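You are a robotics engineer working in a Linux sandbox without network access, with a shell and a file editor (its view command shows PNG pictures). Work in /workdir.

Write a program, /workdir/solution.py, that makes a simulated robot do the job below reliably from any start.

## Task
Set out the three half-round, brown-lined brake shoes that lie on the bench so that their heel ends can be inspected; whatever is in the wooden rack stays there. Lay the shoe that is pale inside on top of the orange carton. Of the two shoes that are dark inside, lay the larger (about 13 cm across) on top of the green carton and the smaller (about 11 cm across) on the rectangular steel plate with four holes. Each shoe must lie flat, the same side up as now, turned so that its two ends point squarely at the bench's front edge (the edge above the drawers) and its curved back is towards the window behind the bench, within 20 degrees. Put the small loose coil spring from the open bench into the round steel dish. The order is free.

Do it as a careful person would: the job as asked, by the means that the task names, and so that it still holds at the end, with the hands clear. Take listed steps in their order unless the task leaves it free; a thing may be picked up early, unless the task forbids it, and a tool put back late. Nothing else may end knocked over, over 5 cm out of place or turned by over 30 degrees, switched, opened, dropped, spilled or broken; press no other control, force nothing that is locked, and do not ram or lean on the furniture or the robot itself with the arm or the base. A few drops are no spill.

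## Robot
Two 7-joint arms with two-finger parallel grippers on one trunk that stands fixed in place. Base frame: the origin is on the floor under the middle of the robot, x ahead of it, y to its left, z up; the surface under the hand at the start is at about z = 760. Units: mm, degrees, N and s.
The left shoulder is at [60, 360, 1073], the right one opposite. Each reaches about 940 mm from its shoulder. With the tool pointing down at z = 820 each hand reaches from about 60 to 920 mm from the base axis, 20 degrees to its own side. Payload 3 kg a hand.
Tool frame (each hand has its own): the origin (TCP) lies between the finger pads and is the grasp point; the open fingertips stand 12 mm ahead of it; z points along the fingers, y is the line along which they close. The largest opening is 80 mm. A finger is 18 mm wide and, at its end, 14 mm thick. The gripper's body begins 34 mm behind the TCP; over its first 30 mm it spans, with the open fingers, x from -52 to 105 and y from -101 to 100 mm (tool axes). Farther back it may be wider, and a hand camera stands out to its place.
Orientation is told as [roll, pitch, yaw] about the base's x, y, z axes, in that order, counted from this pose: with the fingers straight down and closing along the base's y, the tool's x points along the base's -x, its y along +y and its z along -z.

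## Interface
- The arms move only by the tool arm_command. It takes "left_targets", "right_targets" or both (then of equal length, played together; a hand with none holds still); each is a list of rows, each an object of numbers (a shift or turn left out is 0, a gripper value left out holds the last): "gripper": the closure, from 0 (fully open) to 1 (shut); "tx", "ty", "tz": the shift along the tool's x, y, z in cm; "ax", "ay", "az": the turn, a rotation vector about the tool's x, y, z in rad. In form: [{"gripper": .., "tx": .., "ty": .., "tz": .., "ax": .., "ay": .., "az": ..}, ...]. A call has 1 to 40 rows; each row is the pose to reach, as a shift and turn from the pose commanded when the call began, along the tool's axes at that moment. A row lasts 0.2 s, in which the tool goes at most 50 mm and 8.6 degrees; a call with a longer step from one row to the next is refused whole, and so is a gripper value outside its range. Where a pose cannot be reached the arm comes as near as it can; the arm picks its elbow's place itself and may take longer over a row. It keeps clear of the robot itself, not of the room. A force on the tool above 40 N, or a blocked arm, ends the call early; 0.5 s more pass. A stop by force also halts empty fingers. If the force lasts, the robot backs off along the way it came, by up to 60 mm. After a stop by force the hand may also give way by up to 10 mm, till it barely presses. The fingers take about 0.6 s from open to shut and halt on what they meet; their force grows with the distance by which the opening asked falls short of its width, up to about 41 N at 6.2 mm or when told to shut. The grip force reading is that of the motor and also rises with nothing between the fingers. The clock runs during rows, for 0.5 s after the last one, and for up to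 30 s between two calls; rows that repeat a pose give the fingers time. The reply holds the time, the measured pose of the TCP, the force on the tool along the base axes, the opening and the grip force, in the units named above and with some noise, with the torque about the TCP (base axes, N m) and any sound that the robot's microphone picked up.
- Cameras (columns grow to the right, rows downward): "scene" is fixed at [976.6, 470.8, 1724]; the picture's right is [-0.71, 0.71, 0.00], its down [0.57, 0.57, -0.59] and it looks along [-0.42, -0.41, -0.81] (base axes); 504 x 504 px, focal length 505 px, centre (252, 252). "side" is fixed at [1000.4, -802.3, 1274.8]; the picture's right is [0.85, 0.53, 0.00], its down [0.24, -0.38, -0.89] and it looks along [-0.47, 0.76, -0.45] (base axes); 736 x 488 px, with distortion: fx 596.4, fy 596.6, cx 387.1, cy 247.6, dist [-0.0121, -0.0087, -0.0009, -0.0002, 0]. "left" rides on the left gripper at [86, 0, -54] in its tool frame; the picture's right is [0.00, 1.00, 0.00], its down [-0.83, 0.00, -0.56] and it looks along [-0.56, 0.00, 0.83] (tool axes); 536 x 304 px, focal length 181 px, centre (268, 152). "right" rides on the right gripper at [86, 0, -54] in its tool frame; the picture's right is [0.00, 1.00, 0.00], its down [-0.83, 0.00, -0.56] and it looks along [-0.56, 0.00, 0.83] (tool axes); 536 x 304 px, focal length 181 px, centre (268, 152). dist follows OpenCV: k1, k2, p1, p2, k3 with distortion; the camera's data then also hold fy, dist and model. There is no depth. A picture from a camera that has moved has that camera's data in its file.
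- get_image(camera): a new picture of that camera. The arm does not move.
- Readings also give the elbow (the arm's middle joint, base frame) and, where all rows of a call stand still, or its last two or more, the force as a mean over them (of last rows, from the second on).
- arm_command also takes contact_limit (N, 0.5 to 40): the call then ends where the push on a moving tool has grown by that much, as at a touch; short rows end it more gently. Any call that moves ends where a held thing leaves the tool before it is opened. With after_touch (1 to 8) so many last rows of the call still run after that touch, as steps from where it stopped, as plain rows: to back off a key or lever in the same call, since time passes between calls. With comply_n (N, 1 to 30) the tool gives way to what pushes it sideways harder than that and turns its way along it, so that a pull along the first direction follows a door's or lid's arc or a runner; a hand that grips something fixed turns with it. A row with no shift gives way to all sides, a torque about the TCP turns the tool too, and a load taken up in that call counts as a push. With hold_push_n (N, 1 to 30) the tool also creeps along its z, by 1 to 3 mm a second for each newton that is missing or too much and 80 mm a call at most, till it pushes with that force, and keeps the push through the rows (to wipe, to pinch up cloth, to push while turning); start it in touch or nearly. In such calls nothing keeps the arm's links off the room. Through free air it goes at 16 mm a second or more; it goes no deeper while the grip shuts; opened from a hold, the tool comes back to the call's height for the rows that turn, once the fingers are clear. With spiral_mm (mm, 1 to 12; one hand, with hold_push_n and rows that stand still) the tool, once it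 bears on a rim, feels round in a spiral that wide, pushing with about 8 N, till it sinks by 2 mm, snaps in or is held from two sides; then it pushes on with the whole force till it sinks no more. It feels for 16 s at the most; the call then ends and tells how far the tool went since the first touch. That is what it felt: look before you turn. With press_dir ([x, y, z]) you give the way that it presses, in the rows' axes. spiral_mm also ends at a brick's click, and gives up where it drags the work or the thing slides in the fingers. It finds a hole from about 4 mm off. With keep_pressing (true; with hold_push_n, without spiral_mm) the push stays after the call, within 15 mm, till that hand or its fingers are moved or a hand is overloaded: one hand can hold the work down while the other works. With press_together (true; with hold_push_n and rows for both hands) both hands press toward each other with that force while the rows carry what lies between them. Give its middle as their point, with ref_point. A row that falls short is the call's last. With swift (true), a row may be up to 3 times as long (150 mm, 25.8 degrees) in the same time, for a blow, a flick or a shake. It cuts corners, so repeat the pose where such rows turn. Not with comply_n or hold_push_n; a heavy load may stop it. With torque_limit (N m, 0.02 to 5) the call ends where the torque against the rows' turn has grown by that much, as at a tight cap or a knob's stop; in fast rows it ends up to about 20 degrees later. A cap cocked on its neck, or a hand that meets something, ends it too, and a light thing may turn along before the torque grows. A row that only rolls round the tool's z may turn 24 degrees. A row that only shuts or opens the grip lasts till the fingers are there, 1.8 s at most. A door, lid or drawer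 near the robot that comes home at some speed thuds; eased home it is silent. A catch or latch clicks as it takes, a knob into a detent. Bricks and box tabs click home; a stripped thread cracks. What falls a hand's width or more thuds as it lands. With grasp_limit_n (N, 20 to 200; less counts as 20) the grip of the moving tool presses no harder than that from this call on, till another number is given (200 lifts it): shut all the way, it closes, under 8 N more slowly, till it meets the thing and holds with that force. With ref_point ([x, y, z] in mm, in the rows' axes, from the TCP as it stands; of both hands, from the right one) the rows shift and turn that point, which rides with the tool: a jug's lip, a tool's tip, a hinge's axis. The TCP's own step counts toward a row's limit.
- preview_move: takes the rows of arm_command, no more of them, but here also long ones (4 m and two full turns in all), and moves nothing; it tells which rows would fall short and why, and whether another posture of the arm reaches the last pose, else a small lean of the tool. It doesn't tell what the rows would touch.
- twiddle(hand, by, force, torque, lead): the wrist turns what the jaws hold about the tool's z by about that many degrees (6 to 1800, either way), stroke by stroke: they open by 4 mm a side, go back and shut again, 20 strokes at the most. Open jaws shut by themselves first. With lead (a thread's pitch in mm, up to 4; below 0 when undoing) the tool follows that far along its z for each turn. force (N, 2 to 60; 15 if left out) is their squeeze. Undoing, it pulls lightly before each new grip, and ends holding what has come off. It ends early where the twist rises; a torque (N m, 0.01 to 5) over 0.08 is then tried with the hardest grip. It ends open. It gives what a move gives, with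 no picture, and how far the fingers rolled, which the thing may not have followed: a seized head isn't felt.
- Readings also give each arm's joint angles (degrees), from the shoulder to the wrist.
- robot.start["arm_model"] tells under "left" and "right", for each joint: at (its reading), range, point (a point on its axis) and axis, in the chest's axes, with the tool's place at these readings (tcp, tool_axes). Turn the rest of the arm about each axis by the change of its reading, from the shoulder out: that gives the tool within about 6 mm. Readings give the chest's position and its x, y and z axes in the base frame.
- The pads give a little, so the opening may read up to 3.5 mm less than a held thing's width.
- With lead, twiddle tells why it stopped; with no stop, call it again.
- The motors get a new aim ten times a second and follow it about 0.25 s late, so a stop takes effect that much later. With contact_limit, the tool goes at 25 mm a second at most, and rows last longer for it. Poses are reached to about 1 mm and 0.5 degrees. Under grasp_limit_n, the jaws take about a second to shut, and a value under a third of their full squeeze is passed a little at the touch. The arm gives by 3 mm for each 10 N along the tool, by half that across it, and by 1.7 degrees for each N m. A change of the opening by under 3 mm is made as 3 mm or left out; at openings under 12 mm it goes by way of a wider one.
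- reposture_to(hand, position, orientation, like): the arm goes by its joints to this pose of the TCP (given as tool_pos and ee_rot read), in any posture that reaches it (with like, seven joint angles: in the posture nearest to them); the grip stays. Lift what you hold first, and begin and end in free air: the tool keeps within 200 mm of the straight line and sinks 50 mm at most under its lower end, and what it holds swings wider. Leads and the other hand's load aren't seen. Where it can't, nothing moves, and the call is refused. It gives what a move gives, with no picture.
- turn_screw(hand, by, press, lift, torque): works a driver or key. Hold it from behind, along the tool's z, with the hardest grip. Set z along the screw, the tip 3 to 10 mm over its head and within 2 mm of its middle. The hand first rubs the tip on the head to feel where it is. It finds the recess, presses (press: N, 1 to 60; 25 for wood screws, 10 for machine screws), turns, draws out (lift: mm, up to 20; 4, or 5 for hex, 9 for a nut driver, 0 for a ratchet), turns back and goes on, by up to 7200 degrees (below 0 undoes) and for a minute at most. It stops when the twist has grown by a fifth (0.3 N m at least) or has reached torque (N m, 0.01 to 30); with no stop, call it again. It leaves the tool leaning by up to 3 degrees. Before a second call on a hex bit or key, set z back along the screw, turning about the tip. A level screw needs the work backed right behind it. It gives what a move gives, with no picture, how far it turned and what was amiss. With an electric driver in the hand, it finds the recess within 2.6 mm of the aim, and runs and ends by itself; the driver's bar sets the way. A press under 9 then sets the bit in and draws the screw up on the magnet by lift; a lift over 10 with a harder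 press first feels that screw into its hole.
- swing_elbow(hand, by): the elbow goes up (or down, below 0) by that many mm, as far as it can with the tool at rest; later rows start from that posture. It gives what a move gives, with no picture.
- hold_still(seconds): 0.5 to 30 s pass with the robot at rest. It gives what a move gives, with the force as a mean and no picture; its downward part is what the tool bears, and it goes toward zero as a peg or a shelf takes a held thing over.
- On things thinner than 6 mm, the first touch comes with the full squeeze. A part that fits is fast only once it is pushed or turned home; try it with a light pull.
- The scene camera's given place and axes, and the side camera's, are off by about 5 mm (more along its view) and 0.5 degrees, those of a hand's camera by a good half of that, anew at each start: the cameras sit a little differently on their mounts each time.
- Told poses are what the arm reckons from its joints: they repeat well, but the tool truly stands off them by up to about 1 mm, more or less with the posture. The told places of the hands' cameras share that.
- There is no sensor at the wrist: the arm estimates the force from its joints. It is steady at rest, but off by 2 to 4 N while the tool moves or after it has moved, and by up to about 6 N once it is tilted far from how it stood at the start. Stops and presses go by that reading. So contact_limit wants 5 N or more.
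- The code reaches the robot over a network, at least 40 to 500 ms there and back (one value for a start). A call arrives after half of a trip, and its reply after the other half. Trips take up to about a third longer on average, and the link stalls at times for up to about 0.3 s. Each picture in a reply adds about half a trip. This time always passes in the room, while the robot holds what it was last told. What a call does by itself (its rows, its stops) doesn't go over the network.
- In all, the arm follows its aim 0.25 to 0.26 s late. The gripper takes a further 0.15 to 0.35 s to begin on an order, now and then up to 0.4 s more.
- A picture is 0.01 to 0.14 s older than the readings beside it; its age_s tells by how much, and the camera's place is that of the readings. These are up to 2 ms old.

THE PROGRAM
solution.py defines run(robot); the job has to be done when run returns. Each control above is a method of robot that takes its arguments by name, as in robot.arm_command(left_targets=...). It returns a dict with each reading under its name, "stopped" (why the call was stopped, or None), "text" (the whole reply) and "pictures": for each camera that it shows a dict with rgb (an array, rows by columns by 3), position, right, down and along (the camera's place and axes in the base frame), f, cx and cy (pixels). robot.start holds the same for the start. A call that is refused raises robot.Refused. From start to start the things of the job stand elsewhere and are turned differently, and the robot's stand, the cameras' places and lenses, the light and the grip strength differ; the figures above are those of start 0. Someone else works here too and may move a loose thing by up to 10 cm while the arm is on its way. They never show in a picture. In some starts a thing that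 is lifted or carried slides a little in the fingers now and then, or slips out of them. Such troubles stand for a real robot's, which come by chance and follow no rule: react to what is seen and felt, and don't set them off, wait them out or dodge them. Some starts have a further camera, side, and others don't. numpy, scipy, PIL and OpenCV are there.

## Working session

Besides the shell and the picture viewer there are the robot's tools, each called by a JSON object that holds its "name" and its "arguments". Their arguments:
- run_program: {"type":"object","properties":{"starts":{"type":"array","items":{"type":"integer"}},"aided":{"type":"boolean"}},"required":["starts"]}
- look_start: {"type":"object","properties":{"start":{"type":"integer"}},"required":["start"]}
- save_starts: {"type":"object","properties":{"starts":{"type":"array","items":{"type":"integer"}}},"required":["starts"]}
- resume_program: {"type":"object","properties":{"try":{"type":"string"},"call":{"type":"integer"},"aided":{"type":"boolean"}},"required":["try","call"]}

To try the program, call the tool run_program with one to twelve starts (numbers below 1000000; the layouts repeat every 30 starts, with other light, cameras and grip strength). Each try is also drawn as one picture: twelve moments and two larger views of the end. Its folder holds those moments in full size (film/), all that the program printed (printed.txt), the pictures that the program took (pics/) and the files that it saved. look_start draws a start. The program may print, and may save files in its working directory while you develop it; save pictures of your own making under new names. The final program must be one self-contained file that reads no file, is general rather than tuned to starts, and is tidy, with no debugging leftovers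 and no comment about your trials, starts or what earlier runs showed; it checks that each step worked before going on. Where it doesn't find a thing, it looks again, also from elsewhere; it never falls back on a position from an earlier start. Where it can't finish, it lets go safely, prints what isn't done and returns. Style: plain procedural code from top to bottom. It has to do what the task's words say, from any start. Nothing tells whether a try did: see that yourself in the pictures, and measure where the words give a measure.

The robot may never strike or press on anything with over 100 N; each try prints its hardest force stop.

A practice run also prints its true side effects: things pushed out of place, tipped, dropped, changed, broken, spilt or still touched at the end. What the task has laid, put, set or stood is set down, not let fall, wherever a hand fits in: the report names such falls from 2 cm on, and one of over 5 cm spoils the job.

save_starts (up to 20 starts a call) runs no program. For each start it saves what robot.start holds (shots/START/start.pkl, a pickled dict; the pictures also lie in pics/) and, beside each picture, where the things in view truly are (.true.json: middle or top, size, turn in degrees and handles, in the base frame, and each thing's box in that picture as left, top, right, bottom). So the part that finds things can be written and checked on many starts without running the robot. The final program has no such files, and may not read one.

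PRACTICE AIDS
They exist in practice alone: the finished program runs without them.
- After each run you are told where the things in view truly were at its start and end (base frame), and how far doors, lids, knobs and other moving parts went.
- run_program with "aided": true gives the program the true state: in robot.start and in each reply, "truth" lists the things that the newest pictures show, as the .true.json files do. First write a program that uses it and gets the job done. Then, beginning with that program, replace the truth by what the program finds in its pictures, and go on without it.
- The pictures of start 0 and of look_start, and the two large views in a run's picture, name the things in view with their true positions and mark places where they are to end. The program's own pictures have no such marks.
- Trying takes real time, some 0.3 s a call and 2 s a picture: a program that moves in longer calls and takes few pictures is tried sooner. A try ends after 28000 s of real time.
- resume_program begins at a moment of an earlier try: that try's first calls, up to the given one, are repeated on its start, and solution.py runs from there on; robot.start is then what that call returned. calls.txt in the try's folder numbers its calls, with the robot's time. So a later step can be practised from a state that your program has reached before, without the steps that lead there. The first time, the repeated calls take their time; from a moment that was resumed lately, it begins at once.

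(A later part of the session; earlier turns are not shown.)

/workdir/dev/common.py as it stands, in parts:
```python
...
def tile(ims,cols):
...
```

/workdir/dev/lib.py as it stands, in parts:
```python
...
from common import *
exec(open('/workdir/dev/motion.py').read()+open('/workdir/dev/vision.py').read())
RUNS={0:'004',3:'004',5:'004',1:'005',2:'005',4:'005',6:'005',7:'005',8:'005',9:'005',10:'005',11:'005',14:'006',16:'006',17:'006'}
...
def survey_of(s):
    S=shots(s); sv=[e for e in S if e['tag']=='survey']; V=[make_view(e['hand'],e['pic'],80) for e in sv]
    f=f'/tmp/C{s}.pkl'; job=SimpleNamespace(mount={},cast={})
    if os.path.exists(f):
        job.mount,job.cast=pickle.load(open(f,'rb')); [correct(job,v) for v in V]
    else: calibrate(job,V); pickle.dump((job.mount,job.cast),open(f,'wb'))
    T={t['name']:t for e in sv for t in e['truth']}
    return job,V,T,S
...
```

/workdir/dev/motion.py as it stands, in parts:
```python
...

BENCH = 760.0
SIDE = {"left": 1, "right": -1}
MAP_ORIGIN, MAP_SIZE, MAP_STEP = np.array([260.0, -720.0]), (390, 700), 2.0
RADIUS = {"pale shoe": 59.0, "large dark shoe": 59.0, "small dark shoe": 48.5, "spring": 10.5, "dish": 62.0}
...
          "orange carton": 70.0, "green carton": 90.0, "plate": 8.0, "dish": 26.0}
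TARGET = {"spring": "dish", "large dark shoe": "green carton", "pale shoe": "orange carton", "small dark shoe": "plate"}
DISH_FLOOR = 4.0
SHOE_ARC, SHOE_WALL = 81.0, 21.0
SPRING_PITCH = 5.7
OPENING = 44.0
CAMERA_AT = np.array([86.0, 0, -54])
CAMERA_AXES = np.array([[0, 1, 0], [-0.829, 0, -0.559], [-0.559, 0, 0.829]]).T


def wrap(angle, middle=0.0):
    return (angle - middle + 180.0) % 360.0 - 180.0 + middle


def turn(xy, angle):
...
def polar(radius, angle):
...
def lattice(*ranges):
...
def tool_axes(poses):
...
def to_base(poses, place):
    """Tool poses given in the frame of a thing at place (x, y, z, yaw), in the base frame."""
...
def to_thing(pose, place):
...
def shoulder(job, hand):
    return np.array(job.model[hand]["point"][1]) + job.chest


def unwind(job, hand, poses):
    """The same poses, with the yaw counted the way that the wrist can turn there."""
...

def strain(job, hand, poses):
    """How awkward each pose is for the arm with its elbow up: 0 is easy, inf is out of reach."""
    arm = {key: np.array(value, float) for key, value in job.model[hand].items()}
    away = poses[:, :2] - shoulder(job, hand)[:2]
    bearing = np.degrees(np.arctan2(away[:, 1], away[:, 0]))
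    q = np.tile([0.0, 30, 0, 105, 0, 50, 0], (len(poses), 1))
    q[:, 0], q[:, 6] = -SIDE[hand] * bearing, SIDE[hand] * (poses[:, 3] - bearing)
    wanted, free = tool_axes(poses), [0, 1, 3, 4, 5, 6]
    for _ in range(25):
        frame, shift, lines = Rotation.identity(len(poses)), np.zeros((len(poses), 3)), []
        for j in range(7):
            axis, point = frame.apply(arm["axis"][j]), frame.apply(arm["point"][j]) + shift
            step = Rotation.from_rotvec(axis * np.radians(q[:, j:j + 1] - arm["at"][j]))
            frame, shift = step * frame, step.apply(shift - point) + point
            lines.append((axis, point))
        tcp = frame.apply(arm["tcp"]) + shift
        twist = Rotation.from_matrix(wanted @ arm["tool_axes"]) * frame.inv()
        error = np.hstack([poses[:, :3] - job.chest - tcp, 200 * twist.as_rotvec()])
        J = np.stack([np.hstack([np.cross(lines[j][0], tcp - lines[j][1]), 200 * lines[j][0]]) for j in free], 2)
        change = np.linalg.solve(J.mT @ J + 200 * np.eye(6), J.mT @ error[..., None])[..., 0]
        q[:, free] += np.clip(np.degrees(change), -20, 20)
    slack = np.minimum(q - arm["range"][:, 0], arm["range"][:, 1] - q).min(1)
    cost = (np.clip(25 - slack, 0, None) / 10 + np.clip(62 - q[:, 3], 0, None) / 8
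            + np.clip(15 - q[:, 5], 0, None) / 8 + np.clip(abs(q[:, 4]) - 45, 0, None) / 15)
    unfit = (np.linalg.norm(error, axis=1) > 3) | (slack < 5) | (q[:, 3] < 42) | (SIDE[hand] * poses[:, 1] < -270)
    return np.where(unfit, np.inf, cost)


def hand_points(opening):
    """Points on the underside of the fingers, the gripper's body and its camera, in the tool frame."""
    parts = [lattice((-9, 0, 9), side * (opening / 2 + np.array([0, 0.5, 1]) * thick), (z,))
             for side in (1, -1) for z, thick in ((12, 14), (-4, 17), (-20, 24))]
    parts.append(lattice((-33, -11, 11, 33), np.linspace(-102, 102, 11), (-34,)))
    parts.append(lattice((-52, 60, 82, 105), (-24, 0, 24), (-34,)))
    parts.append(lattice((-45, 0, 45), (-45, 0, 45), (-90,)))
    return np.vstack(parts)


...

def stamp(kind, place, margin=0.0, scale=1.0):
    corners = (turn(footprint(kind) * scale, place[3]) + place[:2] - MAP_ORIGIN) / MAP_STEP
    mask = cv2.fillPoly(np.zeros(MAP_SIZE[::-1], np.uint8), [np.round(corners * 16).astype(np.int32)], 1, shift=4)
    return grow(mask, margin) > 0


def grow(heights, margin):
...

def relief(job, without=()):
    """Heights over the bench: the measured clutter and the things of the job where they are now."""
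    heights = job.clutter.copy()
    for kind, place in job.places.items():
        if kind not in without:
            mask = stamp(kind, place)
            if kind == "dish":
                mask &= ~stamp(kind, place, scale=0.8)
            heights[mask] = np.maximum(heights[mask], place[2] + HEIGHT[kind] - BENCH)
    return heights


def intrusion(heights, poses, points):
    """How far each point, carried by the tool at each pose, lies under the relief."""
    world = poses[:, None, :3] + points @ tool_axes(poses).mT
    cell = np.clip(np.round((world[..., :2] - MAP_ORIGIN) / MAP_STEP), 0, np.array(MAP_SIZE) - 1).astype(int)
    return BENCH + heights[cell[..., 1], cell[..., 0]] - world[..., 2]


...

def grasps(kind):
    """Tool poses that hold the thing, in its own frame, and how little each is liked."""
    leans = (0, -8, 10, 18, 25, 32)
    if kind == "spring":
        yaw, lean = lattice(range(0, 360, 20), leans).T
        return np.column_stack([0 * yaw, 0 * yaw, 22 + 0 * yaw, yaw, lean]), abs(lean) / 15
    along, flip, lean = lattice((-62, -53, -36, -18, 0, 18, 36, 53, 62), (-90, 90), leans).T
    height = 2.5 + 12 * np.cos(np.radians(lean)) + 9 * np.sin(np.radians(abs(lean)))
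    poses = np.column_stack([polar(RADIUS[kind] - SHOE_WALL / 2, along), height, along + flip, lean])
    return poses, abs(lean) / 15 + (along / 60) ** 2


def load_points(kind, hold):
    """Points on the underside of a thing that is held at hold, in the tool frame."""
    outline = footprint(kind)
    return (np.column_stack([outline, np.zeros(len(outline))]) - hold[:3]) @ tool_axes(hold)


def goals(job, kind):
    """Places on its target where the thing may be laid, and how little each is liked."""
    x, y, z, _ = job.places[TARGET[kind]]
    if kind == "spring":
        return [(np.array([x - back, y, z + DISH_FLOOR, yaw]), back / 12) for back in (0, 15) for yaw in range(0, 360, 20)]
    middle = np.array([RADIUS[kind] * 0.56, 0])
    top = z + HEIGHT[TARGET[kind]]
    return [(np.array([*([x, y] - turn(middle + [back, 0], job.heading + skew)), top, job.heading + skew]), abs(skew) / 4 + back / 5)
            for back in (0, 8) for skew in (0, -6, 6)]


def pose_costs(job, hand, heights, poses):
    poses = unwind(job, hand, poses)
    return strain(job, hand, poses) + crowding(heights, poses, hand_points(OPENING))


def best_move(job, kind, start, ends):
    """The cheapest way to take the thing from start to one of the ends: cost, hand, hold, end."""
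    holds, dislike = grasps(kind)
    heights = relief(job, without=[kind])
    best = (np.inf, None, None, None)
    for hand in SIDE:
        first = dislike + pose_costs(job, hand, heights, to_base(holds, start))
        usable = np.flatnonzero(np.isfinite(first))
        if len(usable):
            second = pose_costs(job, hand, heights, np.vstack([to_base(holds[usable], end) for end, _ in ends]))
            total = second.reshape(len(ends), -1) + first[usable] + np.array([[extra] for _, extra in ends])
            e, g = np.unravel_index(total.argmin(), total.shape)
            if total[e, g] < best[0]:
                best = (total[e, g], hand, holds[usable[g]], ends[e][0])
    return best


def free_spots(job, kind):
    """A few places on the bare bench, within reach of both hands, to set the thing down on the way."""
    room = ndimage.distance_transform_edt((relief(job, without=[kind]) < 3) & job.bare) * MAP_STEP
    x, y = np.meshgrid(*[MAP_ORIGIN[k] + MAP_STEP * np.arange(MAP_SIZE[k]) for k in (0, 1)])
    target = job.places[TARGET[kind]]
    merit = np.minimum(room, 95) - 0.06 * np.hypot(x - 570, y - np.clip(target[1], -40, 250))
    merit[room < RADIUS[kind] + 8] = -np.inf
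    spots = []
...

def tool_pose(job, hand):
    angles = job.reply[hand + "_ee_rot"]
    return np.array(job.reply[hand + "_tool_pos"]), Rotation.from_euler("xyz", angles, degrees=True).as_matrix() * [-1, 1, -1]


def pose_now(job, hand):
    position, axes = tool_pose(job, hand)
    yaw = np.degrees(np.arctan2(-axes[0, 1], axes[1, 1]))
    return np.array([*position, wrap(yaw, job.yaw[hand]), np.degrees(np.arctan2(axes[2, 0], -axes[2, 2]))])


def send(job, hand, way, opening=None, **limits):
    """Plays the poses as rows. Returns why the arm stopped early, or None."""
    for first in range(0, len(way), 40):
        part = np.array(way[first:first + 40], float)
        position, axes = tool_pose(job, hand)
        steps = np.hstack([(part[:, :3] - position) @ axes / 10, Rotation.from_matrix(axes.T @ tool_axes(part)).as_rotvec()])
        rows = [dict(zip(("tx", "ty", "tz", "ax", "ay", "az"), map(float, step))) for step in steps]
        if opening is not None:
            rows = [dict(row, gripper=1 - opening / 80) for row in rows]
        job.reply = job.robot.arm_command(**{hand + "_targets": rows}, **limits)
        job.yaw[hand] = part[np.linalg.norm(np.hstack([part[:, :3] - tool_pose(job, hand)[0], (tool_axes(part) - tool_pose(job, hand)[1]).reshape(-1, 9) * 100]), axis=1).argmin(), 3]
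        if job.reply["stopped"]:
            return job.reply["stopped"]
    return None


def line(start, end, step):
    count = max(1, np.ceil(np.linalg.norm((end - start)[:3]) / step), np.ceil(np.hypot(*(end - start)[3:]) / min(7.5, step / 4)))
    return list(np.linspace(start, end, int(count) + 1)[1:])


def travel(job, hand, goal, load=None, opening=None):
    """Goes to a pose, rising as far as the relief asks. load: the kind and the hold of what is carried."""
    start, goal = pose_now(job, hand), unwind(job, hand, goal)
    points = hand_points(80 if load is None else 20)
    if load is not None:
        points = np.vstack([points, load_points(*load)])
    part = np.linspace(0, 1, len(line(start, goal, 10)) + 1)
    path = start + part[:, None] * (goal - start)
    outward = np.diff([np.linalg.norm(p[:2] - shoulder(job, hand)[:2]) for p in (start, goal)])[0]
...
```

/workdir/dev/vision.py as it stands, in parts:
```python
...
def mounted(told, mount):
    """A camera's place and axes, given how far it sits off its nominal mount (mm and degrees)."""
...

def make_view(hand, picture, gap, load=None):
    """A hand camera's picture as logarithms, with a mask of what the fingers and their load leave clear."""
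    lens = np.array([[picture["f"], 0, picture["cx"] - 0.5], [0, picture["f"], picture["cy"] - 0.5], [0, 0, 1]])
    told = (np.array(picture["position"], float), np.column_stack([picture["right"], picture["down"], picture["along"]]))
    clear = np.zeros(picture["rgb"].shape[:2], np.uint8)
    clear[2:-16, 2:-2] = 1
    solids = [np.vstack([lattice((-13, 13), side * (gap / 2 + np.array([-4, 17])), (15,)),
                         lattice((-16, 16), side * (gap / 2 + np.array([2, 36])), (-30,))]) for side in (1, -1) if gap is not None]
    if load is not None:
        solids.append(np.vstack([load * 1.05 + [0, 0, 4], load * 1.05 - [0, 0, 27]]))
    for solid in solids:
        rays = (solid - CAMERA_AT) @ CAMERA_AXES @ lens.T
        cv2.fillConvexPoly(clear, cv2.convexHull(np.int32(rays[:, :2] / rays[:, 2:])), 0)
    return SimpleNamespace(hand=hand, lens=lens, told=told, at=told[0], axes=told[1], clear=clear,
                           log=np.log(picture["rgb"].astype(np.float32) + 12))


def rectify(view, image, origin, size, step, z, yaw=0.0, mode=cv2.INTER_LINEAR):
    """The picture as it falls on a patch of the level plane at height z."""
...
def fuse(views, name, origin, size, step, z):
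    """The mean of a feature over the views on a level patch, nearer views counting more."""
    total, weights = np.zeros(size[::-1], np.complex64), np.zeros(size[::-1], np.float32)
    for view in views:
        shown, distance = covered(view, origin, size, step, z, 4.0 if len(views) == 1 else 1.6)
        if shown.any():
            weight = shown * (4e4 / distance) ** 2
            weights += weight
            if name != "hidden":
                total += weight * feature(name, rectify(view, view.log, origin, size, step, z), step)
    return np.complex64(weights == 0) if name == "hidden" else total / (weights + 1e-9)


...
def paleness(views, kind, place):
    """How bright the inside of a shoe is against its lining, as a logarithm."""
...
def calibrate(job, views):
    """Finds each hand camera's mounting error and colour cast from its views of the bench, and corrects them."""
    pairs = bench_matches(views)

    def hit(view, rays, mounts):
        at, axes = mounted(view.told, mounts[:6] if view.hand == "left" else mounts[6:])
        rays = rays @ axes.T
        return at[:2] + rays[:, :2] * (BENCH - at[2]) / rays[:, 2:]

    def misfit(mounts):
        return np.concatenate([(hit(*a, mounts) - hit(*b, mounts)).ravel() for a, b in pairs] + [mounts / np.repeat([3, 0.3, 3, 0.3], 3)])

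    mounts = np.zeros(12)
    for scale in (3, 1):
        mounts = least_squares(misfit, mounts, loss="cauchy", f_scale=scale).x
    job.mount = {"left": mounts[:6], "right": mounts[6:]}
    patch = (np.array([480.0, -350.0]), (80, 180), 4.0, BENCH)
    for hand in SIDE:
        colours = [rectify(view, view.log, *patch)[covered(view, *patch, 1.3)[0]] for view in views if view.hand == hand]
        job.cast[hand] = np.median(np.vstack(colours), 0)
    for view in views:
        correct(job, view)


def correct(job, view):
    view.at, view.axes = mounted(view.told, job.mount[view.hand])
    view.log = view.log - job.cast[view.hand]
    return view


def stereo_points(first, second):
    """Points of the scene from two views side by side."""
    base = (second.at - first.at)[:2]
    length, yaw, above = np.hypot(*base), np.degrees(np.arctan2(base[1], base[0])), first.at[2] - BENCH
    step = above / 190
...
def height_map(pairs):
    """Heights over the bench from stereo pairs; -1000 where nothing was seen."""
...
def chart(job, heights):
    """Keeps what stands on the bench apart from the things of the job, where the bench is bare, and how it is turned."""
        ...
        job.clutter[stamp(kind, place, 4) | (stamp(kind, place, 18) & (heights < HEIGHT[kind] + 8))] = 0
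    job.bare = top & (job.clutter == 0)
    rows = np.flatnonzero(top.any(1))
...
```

```bash
cd /workdir/dev; cp motion.py motion_old.py; python3 - <<'E'
s=open('motion.py').read()
def sub(a,b,new):
    global s
    i=s.index(a); j=s.index(b,i) if b else len(s); s=s[:i]+new+s[j:]
sub('BENCH = 760.0','def wrap','''BENCH = 760.0
SIDE = {"left": 1, "right": -1}
MAP_ORIGIN, MAP_SIZE, MAP_STEP = np.array([220.0, -720.0]), (410, 700), 2.0
WORK_AREA = np.array([[280.0, -690.0], [1000.0, 600.0]])
CAMERA_AT = np.array([86.0, 0, -54])
CAMERA_AXES = np.array([[0, 1, 0], [-0.829, 0, -0.559], [-0.559, 0, 0.829]]).T
OPENING = 44.0

THINGS = ("spring", "large dark shoe", "pale shoe", "small dark shoe")
SUPPORTS = ("dish", "green carton", "orange carton", "plate")
TARGET = dict(zip(THINGS, SUPPORTS), **{"fallen spring": "dish"})
RADIUS = {"pale shoe": 59.0, "large dark shoe": 59.0, "small dark shoe": 48.5, "spring": 10.5, "dish": 62.0}
SIDES = {"orange carton": (140.0, 120.0), "green carton": (100.0, 90.0), "plate": (100.0, 80.0), "fallen spring": (34.0, 21.0)}
HEIGHT = {"pale shoe": 25.0, "large dark shoe": 25.0, "small dark shoe": 25.0, "spring": 34.0, "fallen spring": 21.0,
          "orange carton": 70.0, "green carton": 90.0, "plate": 8.0, "dish": 26.0}
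SHOE_ARC, SHOE_WALL, SPRING_PITCH, DISH_FLOOR = 81.0, 21.0, 5.3, 4.0
LEAST_SCORE = {"shoe": 0.38, "spring": 0.21, "carton": 0.27, "plate": 0.36, "dish": 0.29}


''')
sub('def strain','def hand_points','''def joints(job, hand, poses):
    """Joint angles for each pose with the elbow up, and how far they miss it."""
    arm = job.model[hand]
    away = poses[:, :2] - shoulder(job, hand)[:2]
    bearing = np.degrees(np.arctan2(away[:, 1], away[:, 0]))
    q = np.tile([0.0, 30, 0, 105, 0, 50, 0], (len(poses), 1))
    q[:, 0], q[:, 6] = -SIDE[hand] * bearing, SIDE[hand] * (poses[:, 3] - bearing)
    wanted, free = tool_axes(poses), [0, 1, 3, 4, 5, 6]
    for _ in range(25):
        frame, shift, lines = Rotation.identity(len(poses)), np.zeros((len(poses), 3)), []
        for j in range(7):
            axis, point = frame.apply(arm["axis"][j]), frame.apply(arm["point"][j]) + shift
            step = Rotation.from_rotvec(axis * np.radians(q[:, j:j + 1] - arm["at"][j]))
            frame, shift = step * frame, step.apply(shift - point) + point
            lines.append((axis, point))
        tcp = frame.apply(arm["tcp"]) + shift
        twist = Rotation.from_matrix(wanted @ arm["tool_axes"]) * frame.inv()
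        error = np.hstack([poses[:, :3] - job.chest - tcp, 200 * twist.as_rotvec()])
        J = np.stack([np.hstack([np.cross(lines[j][0], tcp - lines[j][1]), 200 * lines[j][0]]) for j in free], 2)
        change = np.linalg.solve(J.mT @ J + 200 * np.eye(6), J.mT @ error[..., None])[..., 0]
        q[:, free] += np.clip(np.degrees(change), -20, 20)
    return q, np.linalg.norm(error, axis=1)


def strain(job, hand, poses):
    """How awkward each pose is for the arm: 0 is easy, inf is out of reach."""
    q, miss = joints(job, hand, poses)
    low, high = job.model[hand]["range"].T
    slack = np.minimum(q - low, high - q).min(1)
    cost = (np.clip(25 - slack, 0, None) / 10 + np.clip(62 - q[:, 3], 0, None) / 8
            + np.clip(15 - q[:, 5], 0, None) / 8 + np.clip(abs(q[:, 4]) - 45, 0, None) / 15)
    unfit = (miss > 3) | (slack < 5) | (q[:, 3] < 42) | (SIDE[hand] * poses[:, 1] < -270)
    return np.where(unfit, np.inf, cost)


''')
s=s.replace('return np.array(job.model[hand]["point"][1]) + job.chest','return job.model[hand]["point"][1] + job.chest')
s=s.replace('def stamp(','''def middle(kind, place):
    """The middle of a thing's outline. A shoe's place is the centre of its arc, its yaw points at its back."""
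    return place[:2] + polar(0.54 * RADIUS[kind] if "shoe" in kind else 0, place[3])


def seat(job, support):
    """The height at which things lie on a support."""
    return job.places[support][2] + (DISH_FLOOR if support == "dish" else HEIGHT[support])


def inset(job, support, point):
    """How far a point lies inside the outline of a support."""
    offset = turn(point - job.places[support][:2], -job.places[support][3])
    return RADIUS[support] - np.hypot(*offset) if support == "dish" else (np.array(SIDES[support]) / 2 - abs(offset)).min()


def stamp(''')
sub('def intrusion','def grasps','''def carried(poses, points):
    """Where points in the tool frame are at each pose."""
    return poses[:, None, :3] + points @ tool_axes(poses).mT


def lookup(chart, points):
    cell = np.clip(np.round((points[..., :2] - MAP_ORIGIN) / MAP_STEP), 0, np.array(MAP_SIZE) - 1).astype(int)
    return chart[cell[..., 1], cell[..., 0]]


def intrusion(heights, points):
    return BENCH + lookup(heights, points) - points[..., 2]


def crowding(heights, poses, opening):
    """How near the hand comes to anything at each pose: 0 is well clear, from TOUCHING on it may touch."""
    points = hand_points(opening)
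    world, above = carried(poses, points), np.clip(-points[:, 2], 0, 30) / 30
    cost = np.zeros(len(poses))
    for margin, weight in ((1, TOUCHING), (6, 2.5), (12, 1.0), (22, 0.3)):
        depth = intrusion(grow(heights, margin), world) + above * margin * 0.7
        cost += weight * np.clip(depth.max(1) / 4, 0, 1) * (1 + np.clip(depth, 0, 10).sum(1) / 100)
    return cost


''')
s=s.replace('OPENING = 44.0\n','OPENING = 44.0\nTOUCHING = 14.0\n')
sub('def grasps','def load_points','''def grasps(kind):
    """Tool poses that hold the thing, in its own frame, and how little each is liked."""
    leans = (0, -8, 10, 18, 25, 32)
    if "shoe" in kind:
        along, flip, lean = lattice((-62, -53, -36, -18, 0, 18, 36, 53, 62), (-90, 90), leans).T
        point, yaw, gap, dislike = polar(RADIUS[kind] - SHOE_WALL / 2, along), along + flip, 2.5, (along / 36) ** 2
    else:
        yaws, gaps = (range(0, 360, 20), (4, 11)) if kind == "spring" else ((0, 180), (2.5,))
        yaw, gap, lean = lattice(yaws, gaps, leans).T
        point, dislike = np.zeros((len(yaw), 2)), gap / 20
    height = gap + 12 * np.cos(np.radians(lean)) + 9 * np.sin(np.radians(abs(lean)))
    return np.column_stack([point, height, yaw, lean]), dislike + abs(lean) / 15


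''')
sub('def goals','def tool_pose','''def goals(job, kind):
    """Places on its target where the thing may be laid, and how little each is liked."""
    centre, foot = job.places[TARGET[kind]][:2], seat(job, TARGET[kind])
    if "spring" in kind:
        return [(np.array([*(centre - [back, 0]), foot, yaw]), back / 12) for back in (0, 15) for yaw in range(0, 360, 20)]
    return [(np.array([*(centre - polar(0.56 * RADIUS[kind] + back, yaw)), foot, yaw]), abs(yaw - job.heading) / 4 + back / 5)
            for back in (0, 8) for yaw in job.heading + np.array([0, -6, 6])]


def pose_costs(job, hand, heights, poses, opening=OPENING):
    poses = unwind(job, hand, poses)
    return strain(job, hand, poses) + crowding(heights, poses, opening)


def best_move(job, kind, start, ends):
    """The cheapest way to take the thing from start to one of the ends: cost, hand, hold, end."""
    holds, dislike = grasps(kind)
    heights = relief(job, without=kind)
    best = (np.inf, None, None, None)
    for hand in SIDE:
        picks = to_base(holds, start)
        first = dislike + pose_costs(job, hand, heights, picks)
        for pose in job.failed[hand]:
            first += 3 * ((np.linalg.norm(picks[:, :3] - pose[:3], axis=1) < 15) & (abs(wrap(picks[:, 3] - pose[3])) < 25))
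        usable = np.flatnonzero(np.isfinite(first))
        if len(usable):
            second = pose_costs(job, hand, heights, np.vstack([to_base(holds[usable], end) for end, _ in ends]))
            total = second.reshape(len(ends), -1) + first[usable] + np.array([[extra] for _, extra in ends])
            e, g = np.unravel_index(total.argmin(), total.shape)
            if total[e, g] < best[0]:
                best = (total[e, g], hand, holds[usable[g]], ends[e][0])
    return best


def free_spots(job, kind, near, yaw):
    """A few places on the bare bench, near a point, where the thing can be set down for the time being."""
    room = ndimage.distance_transform_edt((relief(job, without=kind) == 0) & job.bare) * MAP_STEP
    x, y = np.meshgrid(*[MAP_ORIGIN[k] + MAP_STEP * np.arange(MAP_SIZE[k]) for k in (0, 1)])
    merit = np.minimum(room, 95) - 0.08 * np.hypot(x - near[0], y - near[1])
    merit[room < (RADIUS[kind] + 6 if "shoe" in kind else 40)] = -np.inf
    spots = []
    while len(spots) < 3 and np.isfinite(merit.max()):
        at = np.unravel_index(merit.argmax(), merit.shape)
        spots.append(np.array([*([x[at], y[at]] - 0.75 * middle(kind, np.array([0, 0, 0, yaw]))), BENCH, yaw]))
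        merit[np.hypot(x - x[at], y - y[at]) < 90] = -np.inf
    return spots


def plan(job, kind):
    """The next move of a thing, to its target or to a spot on the way: cost, hand, hold, end, whether it is the last."""
    start, ends = job.places[kind], goals(job, kind)
    best = (*best_move(job, kind, start, ends), True)
    if best[0] > 4:
        for spot in free_spots(job, kind, (570, np.clip(ends[0][0][1], -40, 250)), job.heading):
            first = best_move(job, kind, start, [(spot + [0, 0, 0, skew], abs(skew) / 60) for skew in (0, -45, 45)])
            cost = first[0] + 3 + (best_move(job, kind, first[3], ends)[0] if first[0] < best[0] else 0)
            if cost < best[0]:
                best = (cost, *first[1:], False)
    return best


''')
s=s.replace('def relief(job, without=()):','def relief(job, without=None):').replace('if kind not in without:','if kind != without:')
sub('def tool_pose',None,'''def tool_pose(job, hand):
    angles = job.reply[hand + "_ee_rot"]
    return np.array(job.reply[hand + "_tool_pos"]), Rotation.from_euler("xyz", angles, degrees=True).as_matrix() * [-1, 1, -1]


def pose_now(job, hand):
    position, axes = tool_pose(job, hand)
    yaw = np.degrees(np.arctan2(-axes[0, 1], axes[1, 1]))
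    return np.array([*position, wrap(yaw, job.yaw[hand]), np.degrees(np.arctan2(axes[2, 0], -axes[2, 2]))])


def gap(job, hand):
    return job.reply[hand + "_finger_gap"]


def raised(pose, by):
    return pose + [0, 0, by, 0, 0]


def send(job, hand, way, opening=None, **limits):
    """Plays the poses as rows. Tells whether the tool got to the last one."""
    for first in range(0, len(way), 40):
        part = np.array(way[first:first + 40], float)
        position, axes = tool_pose(job, hand)
        steps = np.hstack([(part[:, :3] - position) @ axes / 10, Rotation.from_matrix(axes.T @ tool_axes(part)).as_rotvec()])
        rows = [dict(zip(("tx", "ty", "tz", "ax", "ay", "az"), map(float, step))) for step in steps]
        if opening is not None:
            rows = [dict(row, gripper=1 - opening / 80) for row in rows]
        job.reply = job.robot.arm_command(**{hand + "_targets": rows}, **limits)
        position, axes = tool_pose(job, hand)
        miss = np.linalg.norm(part[:, :3] - position, axis=1) + 100 * np.linalg.norm(tool_axes(part) - axes, axis=(1, 2))
        job.yaw[hand] = part[miss.argmin(), 3]
        if job.reply["stopped"] or miss[-1] > 10:
            return False
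    return True


def line(start, end, step):
    count = max(1, np.ceil(np.linalg.norm((end - start)[:3]) / step), np.ceil(np.hypot(*(end - start)[3:]) / min(7, step / 4)))
    return list(np.linspace(start, end, int(count) + 1)[1:])


def glide(job, hand, goal, step, opening=None, **limits):
    """Goes straight to a pose, by so many mm a row."""
    start = pose_now(job, hand)
    return send(job, hand, line(start, np.r_[goal[:3], wrap(goal[3], start[3]), goal[4]], step), opening, **limits)


def route(job, hand, start, goal):
    """Poses from start to goal that keep low over the relief and bend round what stands in the way."""
    kind, hold = job.held.get(hand, (None, None))
    load = load_points(kind, hold) if kind else np.zeros((0, 3))
    points = np.vstack([load, hand_points(24 if kind else 80)])
    heights = relief(job, without=kind)
    hazard = grow(np.uint8((heights > 0) | ~job.bare), 10)
    if kind and "shoe" in kind:
        heights[heights > 0] += 4 + 0.5 * abs(hold[1])
    wide = grow(heights, 16)
    narrow = np.maximum(np.minimum(wide, 115), grow(heights, 5))
    part = np.linspace(0, 1, len(line(start, goal, 10)) + 1)[:, None]
    outward = np.diff([np.linalg.norm(pose[:2] - shoulder(job, hand)[:2]) for pose in (start, goal)])[0]
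    direct = start + part * (goal - start)
    direct[:, 3:] = start[3:] + part ** (0.6 if outward > 150 else 1.6 if outward < -150 else 1) * (goal - start)[3:]
    if kind:
        direct[:, 2] = BENCH + hold[2]
    aside, best = np.r_[turn((goal - start)[:2], 90), 0, 0, 0], (np.inf, direct)
    for bow, swerve in lattice((0, -0.08, 0.08, -0.18, 0.18, -0.3, 0.3), (0, -0.08, 0.08)):
        path = direct + aside * (bow * np.sin(np.pi * part) + swerve * np.sin(2 * np.pi * part))
        world = carried(path, points)
        cost = np.clip(intrusion(wide, world).max(1), 0, None).mean() / 40 + abs(bow) + abs(swerve)
        cost += 2 * lookup(hazard, world[:, :len(load)]).mean() if kind else 0
        if cost < best[0] and (bow == swerve == 0 or strain(job, hand, path[::3]).max() < 4):
            best = (cost, path)
    path = best[1]
    floor = path[:, 2] + np.clip(intrusion(narrow, carried(path, points)).max(1) + (28 if kind else 14), 0, None)
    run = np.r_[0, np.cumsum(np.linalg.norm(np.diff(path[:, [0, 1, 3]], axis=0) * [1, 1, 2], axis=1))]
    path[:, 2] = (floor - 0.9 * np.clip(abs(run[:, None] - run) - 20, 0, None)).max(1)
    return path


def travel(job, hand, goal, opening=None):
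    """Goes to a pose by a safe route. Tells whether the tool got there."""
    start, goal = pose_now(job, hand), unwind(job, hand, goal)
    path, step = route(job, hand, start, goal), 30 if hand in job.held else 42
    pace = np.maximum(np.linalg.norm(np.diff(path[:, :3], axis=0), axis=1) / step, np.hypot(*np.diff(path[:, 3:], axis=0).T) / 7)
    clock = np.r_[0, np.cumsum(pace + 1e-6)]
    ticks = np.linspace(0, clock[-1], int(np.ceil(clock[-1])) + 1)[1:]
    across = list(np.column_stack([np.interp(ticks, clock, column) for column in path.T]))
    up, down = [line(a, b, step) if abs(a[2] - b[2]) > 1 else [] for a, b in ((start, path[0]), (path[-1], goal))]
    return send(job, hand, up + across + down, opening)
''')
open('motion.py','w').write(s)
s=open('vision.py').read()
s=s.replace('job.bare = top & (job.clutter == 0)','''uneven = cv2.morphologyEx(np.uint8(heights > 2.2), cv2.MORPH_OPEN, np.ones((11, 11))) > 0
    for kind, place in job.places.items():
        job.clutter[stamp(kind, place, 4) | (stamp(kind, place, 18) & (heights < place[2] - BENCH + HEIGHT[kind] + 8))] = 0
        uneven[stamp(kind, place, 26)] = False
    job.bare = top & ~uneven''').replace('''    for kind, place in job.places.items():
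        job.clutter[stamp(kind, place, 4) | (stamp(kind, place, 18) & (heights < HEIGHT[kind] + 8))] = 0
''','')
s=s.replace('def make_view(hand, picture, gap, load=None):','def make_view(hand, picture, opening, load=None):').replace('side * (gap / 2','side * (opening / 2').replace('if gap is not None','if opening is not None')
open('vision.py','w').write(s)
E
cat > main.py <<'E'


def forms(thing):
    """The shapes in which a thing may be found."""
    return ("spring", "fallen spring") if "spring" in thing else (thing,)


def form_now(job, thing):
    return next((kind for kind in forms(thing) if kind in job.places), None)


def least_score(kind):
    return LEAST_SCORE[kind.split()[-1]]


def identify(job, views, thing, low, high):
    """Finds a thing between two corners, on the bench or on a support, and notes its place. Tells whether it did."""
    for kind in forms(thing):
        job.places.pop(kind, None)
    shoes = [middle(kind, place) for kind, place in job.places.items() if "shoe" in kind and "shoe" in thing]
    levels = [(None, BENCH, low, high)]
    for support in SUPPORTS if thing in TARGET else ():
        centre = job.places.get(support, np.full(2, np.inf))[:2]
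        if (low - 60 < centre).all() and (centre < high + 60).all():
            levels.append((support, seat(job, support), centre - 90, centre + 90))
    best = (0.03, None, None)
    for kind in forms(thing):
        for support, *window in levels:
            for score, place in candidates(views, kind, *window, 2 + len(shoes)):
                centre = middle(kind, place)
                apart = all(np.hypot(*(centre - other)) > 14 for other in shoes)
                if apart and score - least_score(kind) > best[0] and (support is None or inset(job, support, centre) > 0):
                    best = (score - least_score(kind), kind, place)
    if best[1]:
        job.places[best[1]] = best[2]
    return best[1] is not None


def photograph(job, hand, mask_fingers=True):
    picture = job.robot.get_image(camera=hand)["pictures"][hand]
    load = load_points(*job.held[hand]) if hand in job.held else None
    return correct(job, make_view(hand, picture, gap(job, hand) if mask_fingers else None, load))


def confirm(view, kind, place):
    """The place of a thing if the view shows it near where it is expected, else None."""
    reach = 6 if "spring" in kind else 20
    score, found = candidates([view], kind, place[2], place[:2] - reach, place[:2] + reach, 1)[0]
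    return found if score > least_score(kind) + 0.08 * (np.hypot(*(found - place)[:2]) > 8) else None


def park(job, hand):
    """Takes the hand up and aside, and untwists the arm there."""
    pose = np.array([420.0, 520 * SIDE[hand], 1060, 0, 0])
    if np.linalg.norm(pose_now(job, hand) - pose) > 10:
        travel(job, hand, pose)
    like = joints(job, hand, pose[None])[0][0]
    if abs(job.reply[hand + "_joint angles"] - like).max() > 60 and pose_now(job, hand)[2] > 1000:
        job.reply = job.robot.reposture_to(hand=hand, position=pose[:3].tolist(), orientation=[0, 0, 0], like=like.tolist())
        job.yaw[hand] = 0.0


def take_turn(job, hand):
    """Makes room for one hand to work."""
    park(job, "left" if hand == "right" else "right")
    if abs(job.reply[hand + "_joint angles"][2]) > 80 and hand not in job.held:
        park(job, hand)


def survey_poses(hand):
    if hand == "right":
        return [(450, -470, 1100, 0, 10), (450, -200, 1100, 0, 10), (620, -80, 1100, 0, 0), (640, -330, 1100, 0, 0),
                (640, -580, 1100, 0, 0), (720, -470, 1100, 80, 10), (780, -600, 1100, 160, 25), (820, -400, 1100, 175, 25),
                (790, -200, 1100, 180, 25), (600, -150, 1100, 180, 10), (580, -460, 1100, 165, 10), (520, -330, 1100, 90, 10)]
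    return [(430, 450, 960, 0, 12), (430, 240, 960, 0, 12), (430, 20, 960, 0, 12), (580, 0, 960, 0, 0), (580, 230, 960, 0, 0),
            (580, 460, 960, 0, 0), (750, 440, 960, 0, 0), (750, 250, 960, 0, 0), (720, 60, 960, 0, 0), (760, 200, 960, -100, 12),
            (800, 100, 950, -180, 25), (830, 340, 950, -170, 25), (660, 440, 960, -160, 12), (660, 220, 960, -180, 12),
            (640, 0, 960, -180, 12), (500, 100, 960, -180, 12), (500, 340, 960, -160, 12)]


def survey(job):
    """Photographs the whole bench in stereo pairs, from other places each time, finds the things and charts the rest."""
    shift, pairs = np.r_[polar(45 * (job.surveys > 0), 110 * job.surveys), 0, 0, 0], []
    job.surveys += 1
    for hand in ("right", "left"):
        take_turn(job, hand)
        for pose in survey_poses(hand) + shift:
            travel(job, hand, pose, 80)
            first = photograph(job, hand)
            if glide(job, hand, pose_now(job, hand) + np.r_[polar(40, pose[3] + 90), 0, 0, 0], 22):
                pairs.append((first, photograph(job, hand)))
        park(job, hand)
    calibrate(job, [first for first, _ in pairs])
    views = [correct(job, first) for first, _ in pairs]
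    job.places = {}
    for thing in SUPPORTS + THINGS:
        identify(job, views, thing, *WORK_AREA)
    large = sorted((paleness(views, kind, job.places[kind]), tuple(job.places.pop(kind)))
                   for kind in ("pale shoe", "large dark shoe") if kind in job.places)
    names = ["pale shoe"] if len(large) == 1 and large[0][0] > -0.27 else ["large dark shoe", "pale shoe"]
    job.places.update({kind: np.array(place) for kind, (_, place) in zip(names, large)})
    chart(job, height_map([(first, correct(job, second)) for first, second in pairs]))


def viewpoint(job, hand, point, distance, yaw):
    """The easiest pose from which the hand's camera sees a point from that distance, near that yaw: cost and pose."""
    turned, lean = lattice((0, -30, 30, -60, 60, -100, 100, 180), (0, 12, 25)).T
    poses = np.column_stack([np.zeros((len(lean), 3)), yaw + turned, lean])
    poses[:, :3] = point - tool_axes(poses) @ (CAMERA_AT + distance * np.array([-0.47, 0, 0.883]))
    costs = pose_costs(job, hand, relief(job), poses, 80) + abs(turned) / 40 + lean / 30
    return costs.min(), poses[costs.argmin()]


def view_from(job, hand, point, distance, yaw=None):
    """A view of a point, or None if the hand cannot look at it."""
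    cost, pose = viewpoint(job, hand, point, distance, pose_now(job, hand)[3] if yaw is None else yaw)
    if cost < TOUCHING and travel(job, hand, pose, None if hand in job.held else 80):
        return photograph(job, hand)
    return None


def search(job, hand, thing, centre):
    """Looks for a thing round a point from several sides, first near it, then farther out."""
    views, level = [], BENCH + max(20, lookup(grow(relief(job), 40), centre).clip(0, 90))
    for reach, spread in ((130, 60), (260, 150)):
        for offset in np.array([(0, 0), (-1, -1), (1, -1), (1, 1), (-1, 1)]) * spread:
            views.append(view_from(job, hand, np.r_[centre + offset, level], 200))
        views = [view for view in views if view is not None]
        if len(views) > 1 and identify(job, views, thing, centre - reach, centre + reach):
            return True
    for kind in forms(thing):
        job.places.pop(kind, None)
    return False


def top_of(kind, place):
    return np.r_[middle(kind, place), place[2] + HEIGHT[kind]]


def recheck(job, hand, kind, view):
    """Notes where a thing is now, searching if the view does not show it. Tells whether it is about where it was."""
    before = job.places[kind]
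    found = None if view is None else confirm(view, kind, before)
    if found is None:
        search(job, hand, kind, middle(kind, before))
        return False
    moved = np.hypot(*(middle(kind, found) - middle(kind, before))) > 8 or "shoe" in kind and abs(wrap(found[3] - before[3])) > 12
    if kind in TARGET or moved:
        turned = 0 if kind == "spring" else wrap(2 * (found[3] - before[3])) / 2 if kind in SIDES else found[3] - before[3]
        job.places[kind] = np.r_[found[:3], before[3] + turned]
    return not moved


def back_off(job, hand):
    """Opens the fingers and draws them up."""
    job.held.pop(hand, None)
    glide(job, hand, pose_now(job, hand), 10, OPENING)
    glide(job, hand, raised(pose_now(job, hand), 45), 15)


def holding(job, hand):
    return 15 < gap(job, hand) < 27


def pick_up(job, hand, kind, hold):
    """Looks at the thing twice on the way down and grips it. Tells whether it is held."""
    place = job.places[kind]
    if not recheck(job, hand, kind, view_from(job, hand, top_of(kind, place), 175, place[3] + hold[3])):
        return False
    if travel(job, hand, raised(to_base(hold, job.places[kind]), 42), OPENING):
        if not recheck(job, hand, kind, photograph(job, hand)):
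            return False
        pick = to_base(hold, job.places[kind])
        glide(job, hand, raised(pick, 36), 12)
        glide(job, hand, pick, 5, contact_limit=8)
        height = pose_now(job, hand)[2] - pick[2]
        if height < 9:
            glide(job, hand, raised(pick, height + 1.5 if height > 2 else 0), 10, 0)
            found = job.places[kind] if "spring" in kind else confirm(photograph(job, hand, False), kind, job.places[kind])
            if holding(job, hand) and found is not None:
                job.held[hand] = (kind, to_thing(pose_now(job, hand), found))
                return True
        back_off(job, hand)
    job.failed[hand].append(to_base(hold, job.places[kind]))
    return False


def best_end(job, hand, ends):
    """The easiest of these places for what the hand holds, or None if none will do."""
    kind, hold = job.held[hand]
    costs = [pose_costs(job, hand, relief(job, without=kind), to_base(hold[None], end))[0] + extra for end, extra in ends]
    return ends[np.argmin(costs)][0] if min(costs, default=np.inf) < 2 * TOUCHING else None


def carry(job, hand, end, last):
    """Brings the held thing over its end, following a target that has been moved. Returns the end reached, or None."""
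    kind, hold = job.held[hand]
    glide(job, hand, raised(pose_now(job, hand), 24), 12)
    for _ in range(4):
        if end is None or not holding(job, hand):
            break
        if travel(job, hand, raised(to_base(hold, end), 38)):
            if not last or recheck(job, hand, TARGET[kind], photograph(job, hand)):
                return end
            end = best_end(job, hand, goals(job, kind)) if TARGET[kind] in job.places else None
    return None


def set_down(job, hand, end):
    """Lowers the held thing till it rests, and lets go. Tells whether it was still held by then."""
    kind, hold = job.held[hand]
    put = to_base(hold, end)
    glide(job, hand, raised(put, 5), 5, contact_limit=6)
    if pose_now(job, hand)[2] > put[2] + 7 and holding(job, hand):
        glide(job, hand, raised(put, 5), 2, contact_limit=11)
    if not job.reply["stopped"] and holding(job, hand):
        glide(job, hand, raised(put, -9), 1.5, contact_limit=6)
    if not holding(job, hand):
        return False
    job.places[kind] = end
    back_off(job, hand)
    return True


def put_aside(job, hand):
    """Sets what the hand holds down on the bare bench nearby."""
    (kind, hold), pose = job.held[hand], pose_now(job, hand)
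    end = best_end(job, hand, [(spot, 0) for spot in free_spots(job, kind, pose[:2], pose[3] - hold[3])])
    if end is None or not travel(job, hand, raised(to_base(hold, end), 30)):
        pose = pose_now(job, hand)
        yaw = pose[3] - hold[3]
        end = np.r_[pose[:2] - turn(hold[:2], yaw), BENCH, yaw]
    return set_down(job, hand, end)


def in_place(job, thing, strict=True):
    """Whether the thing lies on its target as asked. The strict test leaves a wide margin."""
    kind, target = form_now(job, thing), TARGET[thing]
    if kind is None or target not in job.places or abs(job.places[kind][2] - seat(job, target)) > 2:
        return False
    place = job.places[kind]
    if "spring" in kind:
        return inset(job, target, place[:2]) > 16
    weight = place[:2] + polar(0.6 * RADIUS[kind], place[3])
    return (inset(job, target, weight) > min(SIDES[target]) / 2 - (14 if strict else 24)
            and abs(wrap(place[3] - job.heading)) < (10 if strict else 16))


def inspect(job, thing, hand=None):
    """Looks at a thing and at its target again."""
    kind = form_now(job, thing)
    point = top_of(kind, job.places[kind])
    hand = hand or min(SIDE, key=lambda side: viewpoint(job, side, point, 175, pose_now(job, side)[3])[0] - SIDE[side] * point[1] / 200)
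    take_turn(job, hand)
    view = view_from(job, hand, point, 175)
    if TARGET[kind] in job.places and inset(job, TARGET[kind], point[:2]) > 0:
        recheck(job, hand, TARGET[kind], view)
    recheck(job, hand, kind, view)


def lay(job, thing, most_cost):
    """Takes a thing to its target, finding it again whenever it has been moved or has slipped."""
    lays = 0
    for _ in range(25):
        kind = form_now(job, thing)
        if kind is None or TARGET[kind] not in job.places or thing in job.laid and in_place(job, thing, strict=lays < 3):
            return
        cost, hand, hold, end, last = plan(job, kind)
        if not cost < (TOUCHING if in_place(job, thing, strict=False) else most_cost):
            return
        take_turn(job, hand)
        if not pick_up(job, hand, kind, hold):
            continue
        job.laid.discard(thing)
        reached = carry(job, hand, end, last)
        if holding(job, hand) and (put_aside(job, hand) if reached is None else set_down(job, hand, reached)):
            job.laid.add(thing)
            lays += last
            inspect(job, thing, hand)
        else:
            del job.held[hand], job.places[kind]
            fell_at = pose_now(job, hand)
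            glide(job, hand, raised(fell_at, 70), 30)
            search(job, hand, thing, fell_at[:2])


def work(job):
    """Lays out the things, crowded ones last, and goes round again for whatever is not in place on a last look."""
    for most_cost in (TOUCHING, TOUCHING, 3 * TOUCHING, 3 * TOUCHING):
        if any(form_now(job, thing) is None for thing in THINGS + SUPPORTS):
            survey(job)
        for thing in THINGS:
            lay(job, thing, most_cost)
        for thing in THINGS[::-1]:
            if in_place(job, thing, strict=False):
                inspect(job, thing)
        if all(in_place(job, thing, strict=False) for thing in THINGS):
            return


def run(robot):
    model = {hand: {key: np.array(value, float) for key, value in robot.start["arm_model"][hand].items()} for hand in SIDE}
    job = SimpleNamespace(robot=robot, reply=robot.start, model=model, chest=np.array(robot.start["chest position"]),
                          yaw=dict.fromkeys(SIDE, 0.0), mount=dict.fromkeys(SIDE, np.zeros(6)), cast=dict.fromkeys(SIDE, np.zeros(3, np.float32)),
                          clutter=np.zeros(MAP_SIZE[::-1], np.float32), bare=np.ones(MAP_SIZE[::-1], bool), heading=0.0,
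                          places={}, held={}, laid=set(), failed={hand: [] for hand in SIDE}, surveys=0)
    try:
        work(job)
    except robot.Refused as refusal:
        print("A move was refused:", refusal)
        for hand in list(job.held):
            put_aside(job, hand)
    for hand in SIDE:
        park(job, hand)
    for thing in THINGS:
        if not in_place(job, thing, strict=False):
            print(f"Not done: the {thing} is not laid out on the {TARGET[thing]}.")
E
python3 - <<'E'
s=open('/workdir/dev/vision.py').read()
a=s.index('    for view in views:\n        correct(job, view)'); b=s.index('def stereo_points')
s=s[:a]+'''

def correct(job, view):
    """Applies what is known of the camera's mount and colour cast to a view."""
    view.at, view.axes = mounted(view.told, job.mount[view.hand])
    view.log, view.cast = view.log + view.cast - job.cast[view.hand], job.cast[view.hand]
    return view


'''+s[b:]
s=s.replace('clear=clear,\n','clear=clear, cast=0,\n')
s=s.replace('colours = [rectify(view, view.log, *patch)[','colours = [rectify(view, view.log + view.cast, *patch)[')
s=s.replace("from its views of the bench, and corrects them.","from its views of the bench.")
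open('/workdir/dev/vision.py','w').write(s)
s=open('/workdir/dev/lib.py').read()
s=s.replace("else: calibrate(job,V);","else: calibrate(job,V); [correct(job,v) for v in V];").replace("open('/workdir/dev/vision.py').read())","open('/workdir/dev/vision.py').read()+open('/workdir/dev/main.py').read())")
open('/workdir/dev/lib.py','w').write(s)
E
cat > wrap.py <<'E'


import pickle, traceback, sys, time
NAMES={'large aluminium brake shoe':'pale shoe','oily iron brake shoe':'large dark shoe','small iron brake shoe':'small dark shoe','clutch spring':'spring','brake shoes carton':'orange carton','piston kit carton':'green carton','sump plate':'plate','steel parts dish':'dish'}
LOG=open('log.txt','w'); SHOTS=[]; TRUTH={}; J=[]; DEPTH=[0]
def fmt(x):
    if isinstance(x,np.ndarray): return '['+' '.join(f'{v:.0f}' if abs(v)>20 else f'{v:.1f}' for v in x.ravel()[:8])+']'
    if isinstance(x,(float,np.floating)): return f'{x:.2f}'
    if isinstance(x,(tuple,list)): return '('+' '.join(fmt(v) for v in x[:6])+')'
    if isinstance(x,SimpleNamespace): return '.'
    return str(x)
def log(*a): print(' '*DEPTH[0]+' '.join(fmt(x) for x in a),file=LOG,flush=True)
def true_place(t):
    k=NAMES[t['name']]; c=np.array(t['centre'][:2]); yaw=t['yaw']
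    if 'shoe' in k: yaw+=90; c=c-polar(RADIUS[k]*0.56-1.7,yaw)
    return np.array([*c,t['foot_top_z'][0],wrap(yaw),t['tilt']])
class Spy:
    def __init__(s,r): s.r=r; s.start=r.start; s.Refused=r.Refused; s.n=0; s.t=0
    def __getattr__(s,name):
        def f(**k):
            s.n+=1; r=getattr(s.r,name)(**k); s.t=r.get('time_s',s.t)
            for t in r.get('truth') or []:
                if t['name'] in NAMES: TRUTH[NAMES[t['name']]]=true_place(t)
            if name=='get_image':
                h=k['camera']; j=J[0]; SHOTS.append(dict(n=s.n,tag=[fr.name for fr in traceback.extract_stack() if fr.name in TRACED],hand=h,pic=r['pictures'][h],truth=r.get('truth'),tool=tool_pose(j,h),gap=gap(j,h),held=j.held.get(h),places=dict(j.places)))
            elif name!='arm_command': log('CALL',s.n,name,k)
            elif r['stopped'] and 'as was asked' not in r['stopped']:
                h='left' if 'left_targets' in k else 'right'
                log('STOP',s.n,'t',s.t,r['stopped'][:70],np.array(r[h+'_tool_pos']),np.array(r[h+'_joint angles']),np.array(r[h+'_ft_force']))
            return r
        return f
TRACED=['survey','plan','pick_up','carry','set_down','put_aside','search','inspect','recheck','identify','lay','travel','park','tip_over']
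def traced(name):
    f=globals()[name]
    def g(job,*a,**k):
        if not J: J.append(job)
        if name in('lay','survey','search','pick_up','carry','inspect'): log('>',name,*a,'n',job.robot.n)
        DEPTH[0]+=1; r=f(job,*a,**k); DEPTH[0]-=1
        if name=='travel':
            if not r and not job.reply['stopped']: log('SHORT',job.robot.n,*a,pose_now(job,a[0]),np.array(job.reply[a[0]+'_joint angles']))
        elif name in('recheck','identify'):
            kind=form_now(job,a[1]); t=TRUTH.get(forms(a[1])[0]); p=job.places.get(kind)
            log(name,kind or a[1],r,p,'score',LAST[0],*(['err',np.r_[(p-t[:4])[:3],wrap(p[3]-t[3]) if 'shoe' in kind else 0],'tilt',t[4]] if t is not None and p is not None else ['true',t]))
        elif name in('pick_up','set_down','carry'):
            log('<',name,r,'t',job.robot.t,'gap',gap(job,a[0]),job.held.get(a[0],''),pose_now(job,a[0]),np.array(job.reply[a[0]+'_joint angles']))
        elif name=='survey': log('< survey',job.mount['left'],job.mount['right'],job.heading,job.places.get('pale shoe'),TRUTH.get('pale shoe')); np.savez_compressed('map.npz',clutter=job.clutter.astype(np.float16),bare=job.bare)
        elif name not in('park','lay','inspect'): log('<',name,r)
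        return r
    globals()[name]=g
for n in TRACED:
    if n in globals(): traced(n)
LAST=[0]; _cand=candidates
def candidates(views,*a):
    r=_cand(views,*a); LAST[0]=[f[0] for f in r[:2]] if len(views)==1 or a[1]==BENCH and a[0]!='fallen spring' else LAST[0]; return r
_back=back_off
def back_off(job,hand):
    if hand in job.held: kind,hold=job.held[hand]; log('release at',pose_now(job,hand)[2]-hold[2]-job.places[kind][2],'gap',gap(job,hand),'STOPPED' if job.reply['stopped'] else 'NO CONTACT')
    _back(job,hand)
_run=run
def run(robot):
    try: _run(Spy(robot))
    except Exception: log(traceback.format_exc()); print('CRASH',traceback.format_exc()[-300:])
    finally:
        log('END',J[0].robot.t,'cpu',time.process_time(),*[(k,v) for k,v in TRUTH.items()])
        pickle.dump((SHOTS,J[0].mount,J[0].cast),open('shots.pkl','wb'))
E
cat > /workdir/build.sh <<'E'
cd /workdir; cat dev/motion.py dev/vision.py dev/main.py > final.py; if [ "$1" = final ]; then cp final.py solution.py; else cat final.py dev/wrap.py > solution.py; fi; python3 -c "import ast;ast.parse(open('solution.py').read())"; wc -l solution.py
E
bash /workdir/build.sh; python3 -c "
from lib import *
print({k:type(v) for k,v in load(0)['arm_model']['left'].items()}, load(0)['arm_model'].keys(), type(load(0)['left_joint angles']))"
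```

```text
1028 solution.py
{'at': <class 'list'>, 'range': <class 'list'>, 'point': <class 'list'>, 'axis': <class 'list'>, 'slides': <class 'list'>, 'tcp': <class 'list'>, 'tool_axes': <class 'list'>} dict_keys(['left', 'right']) <class 'list'>
```

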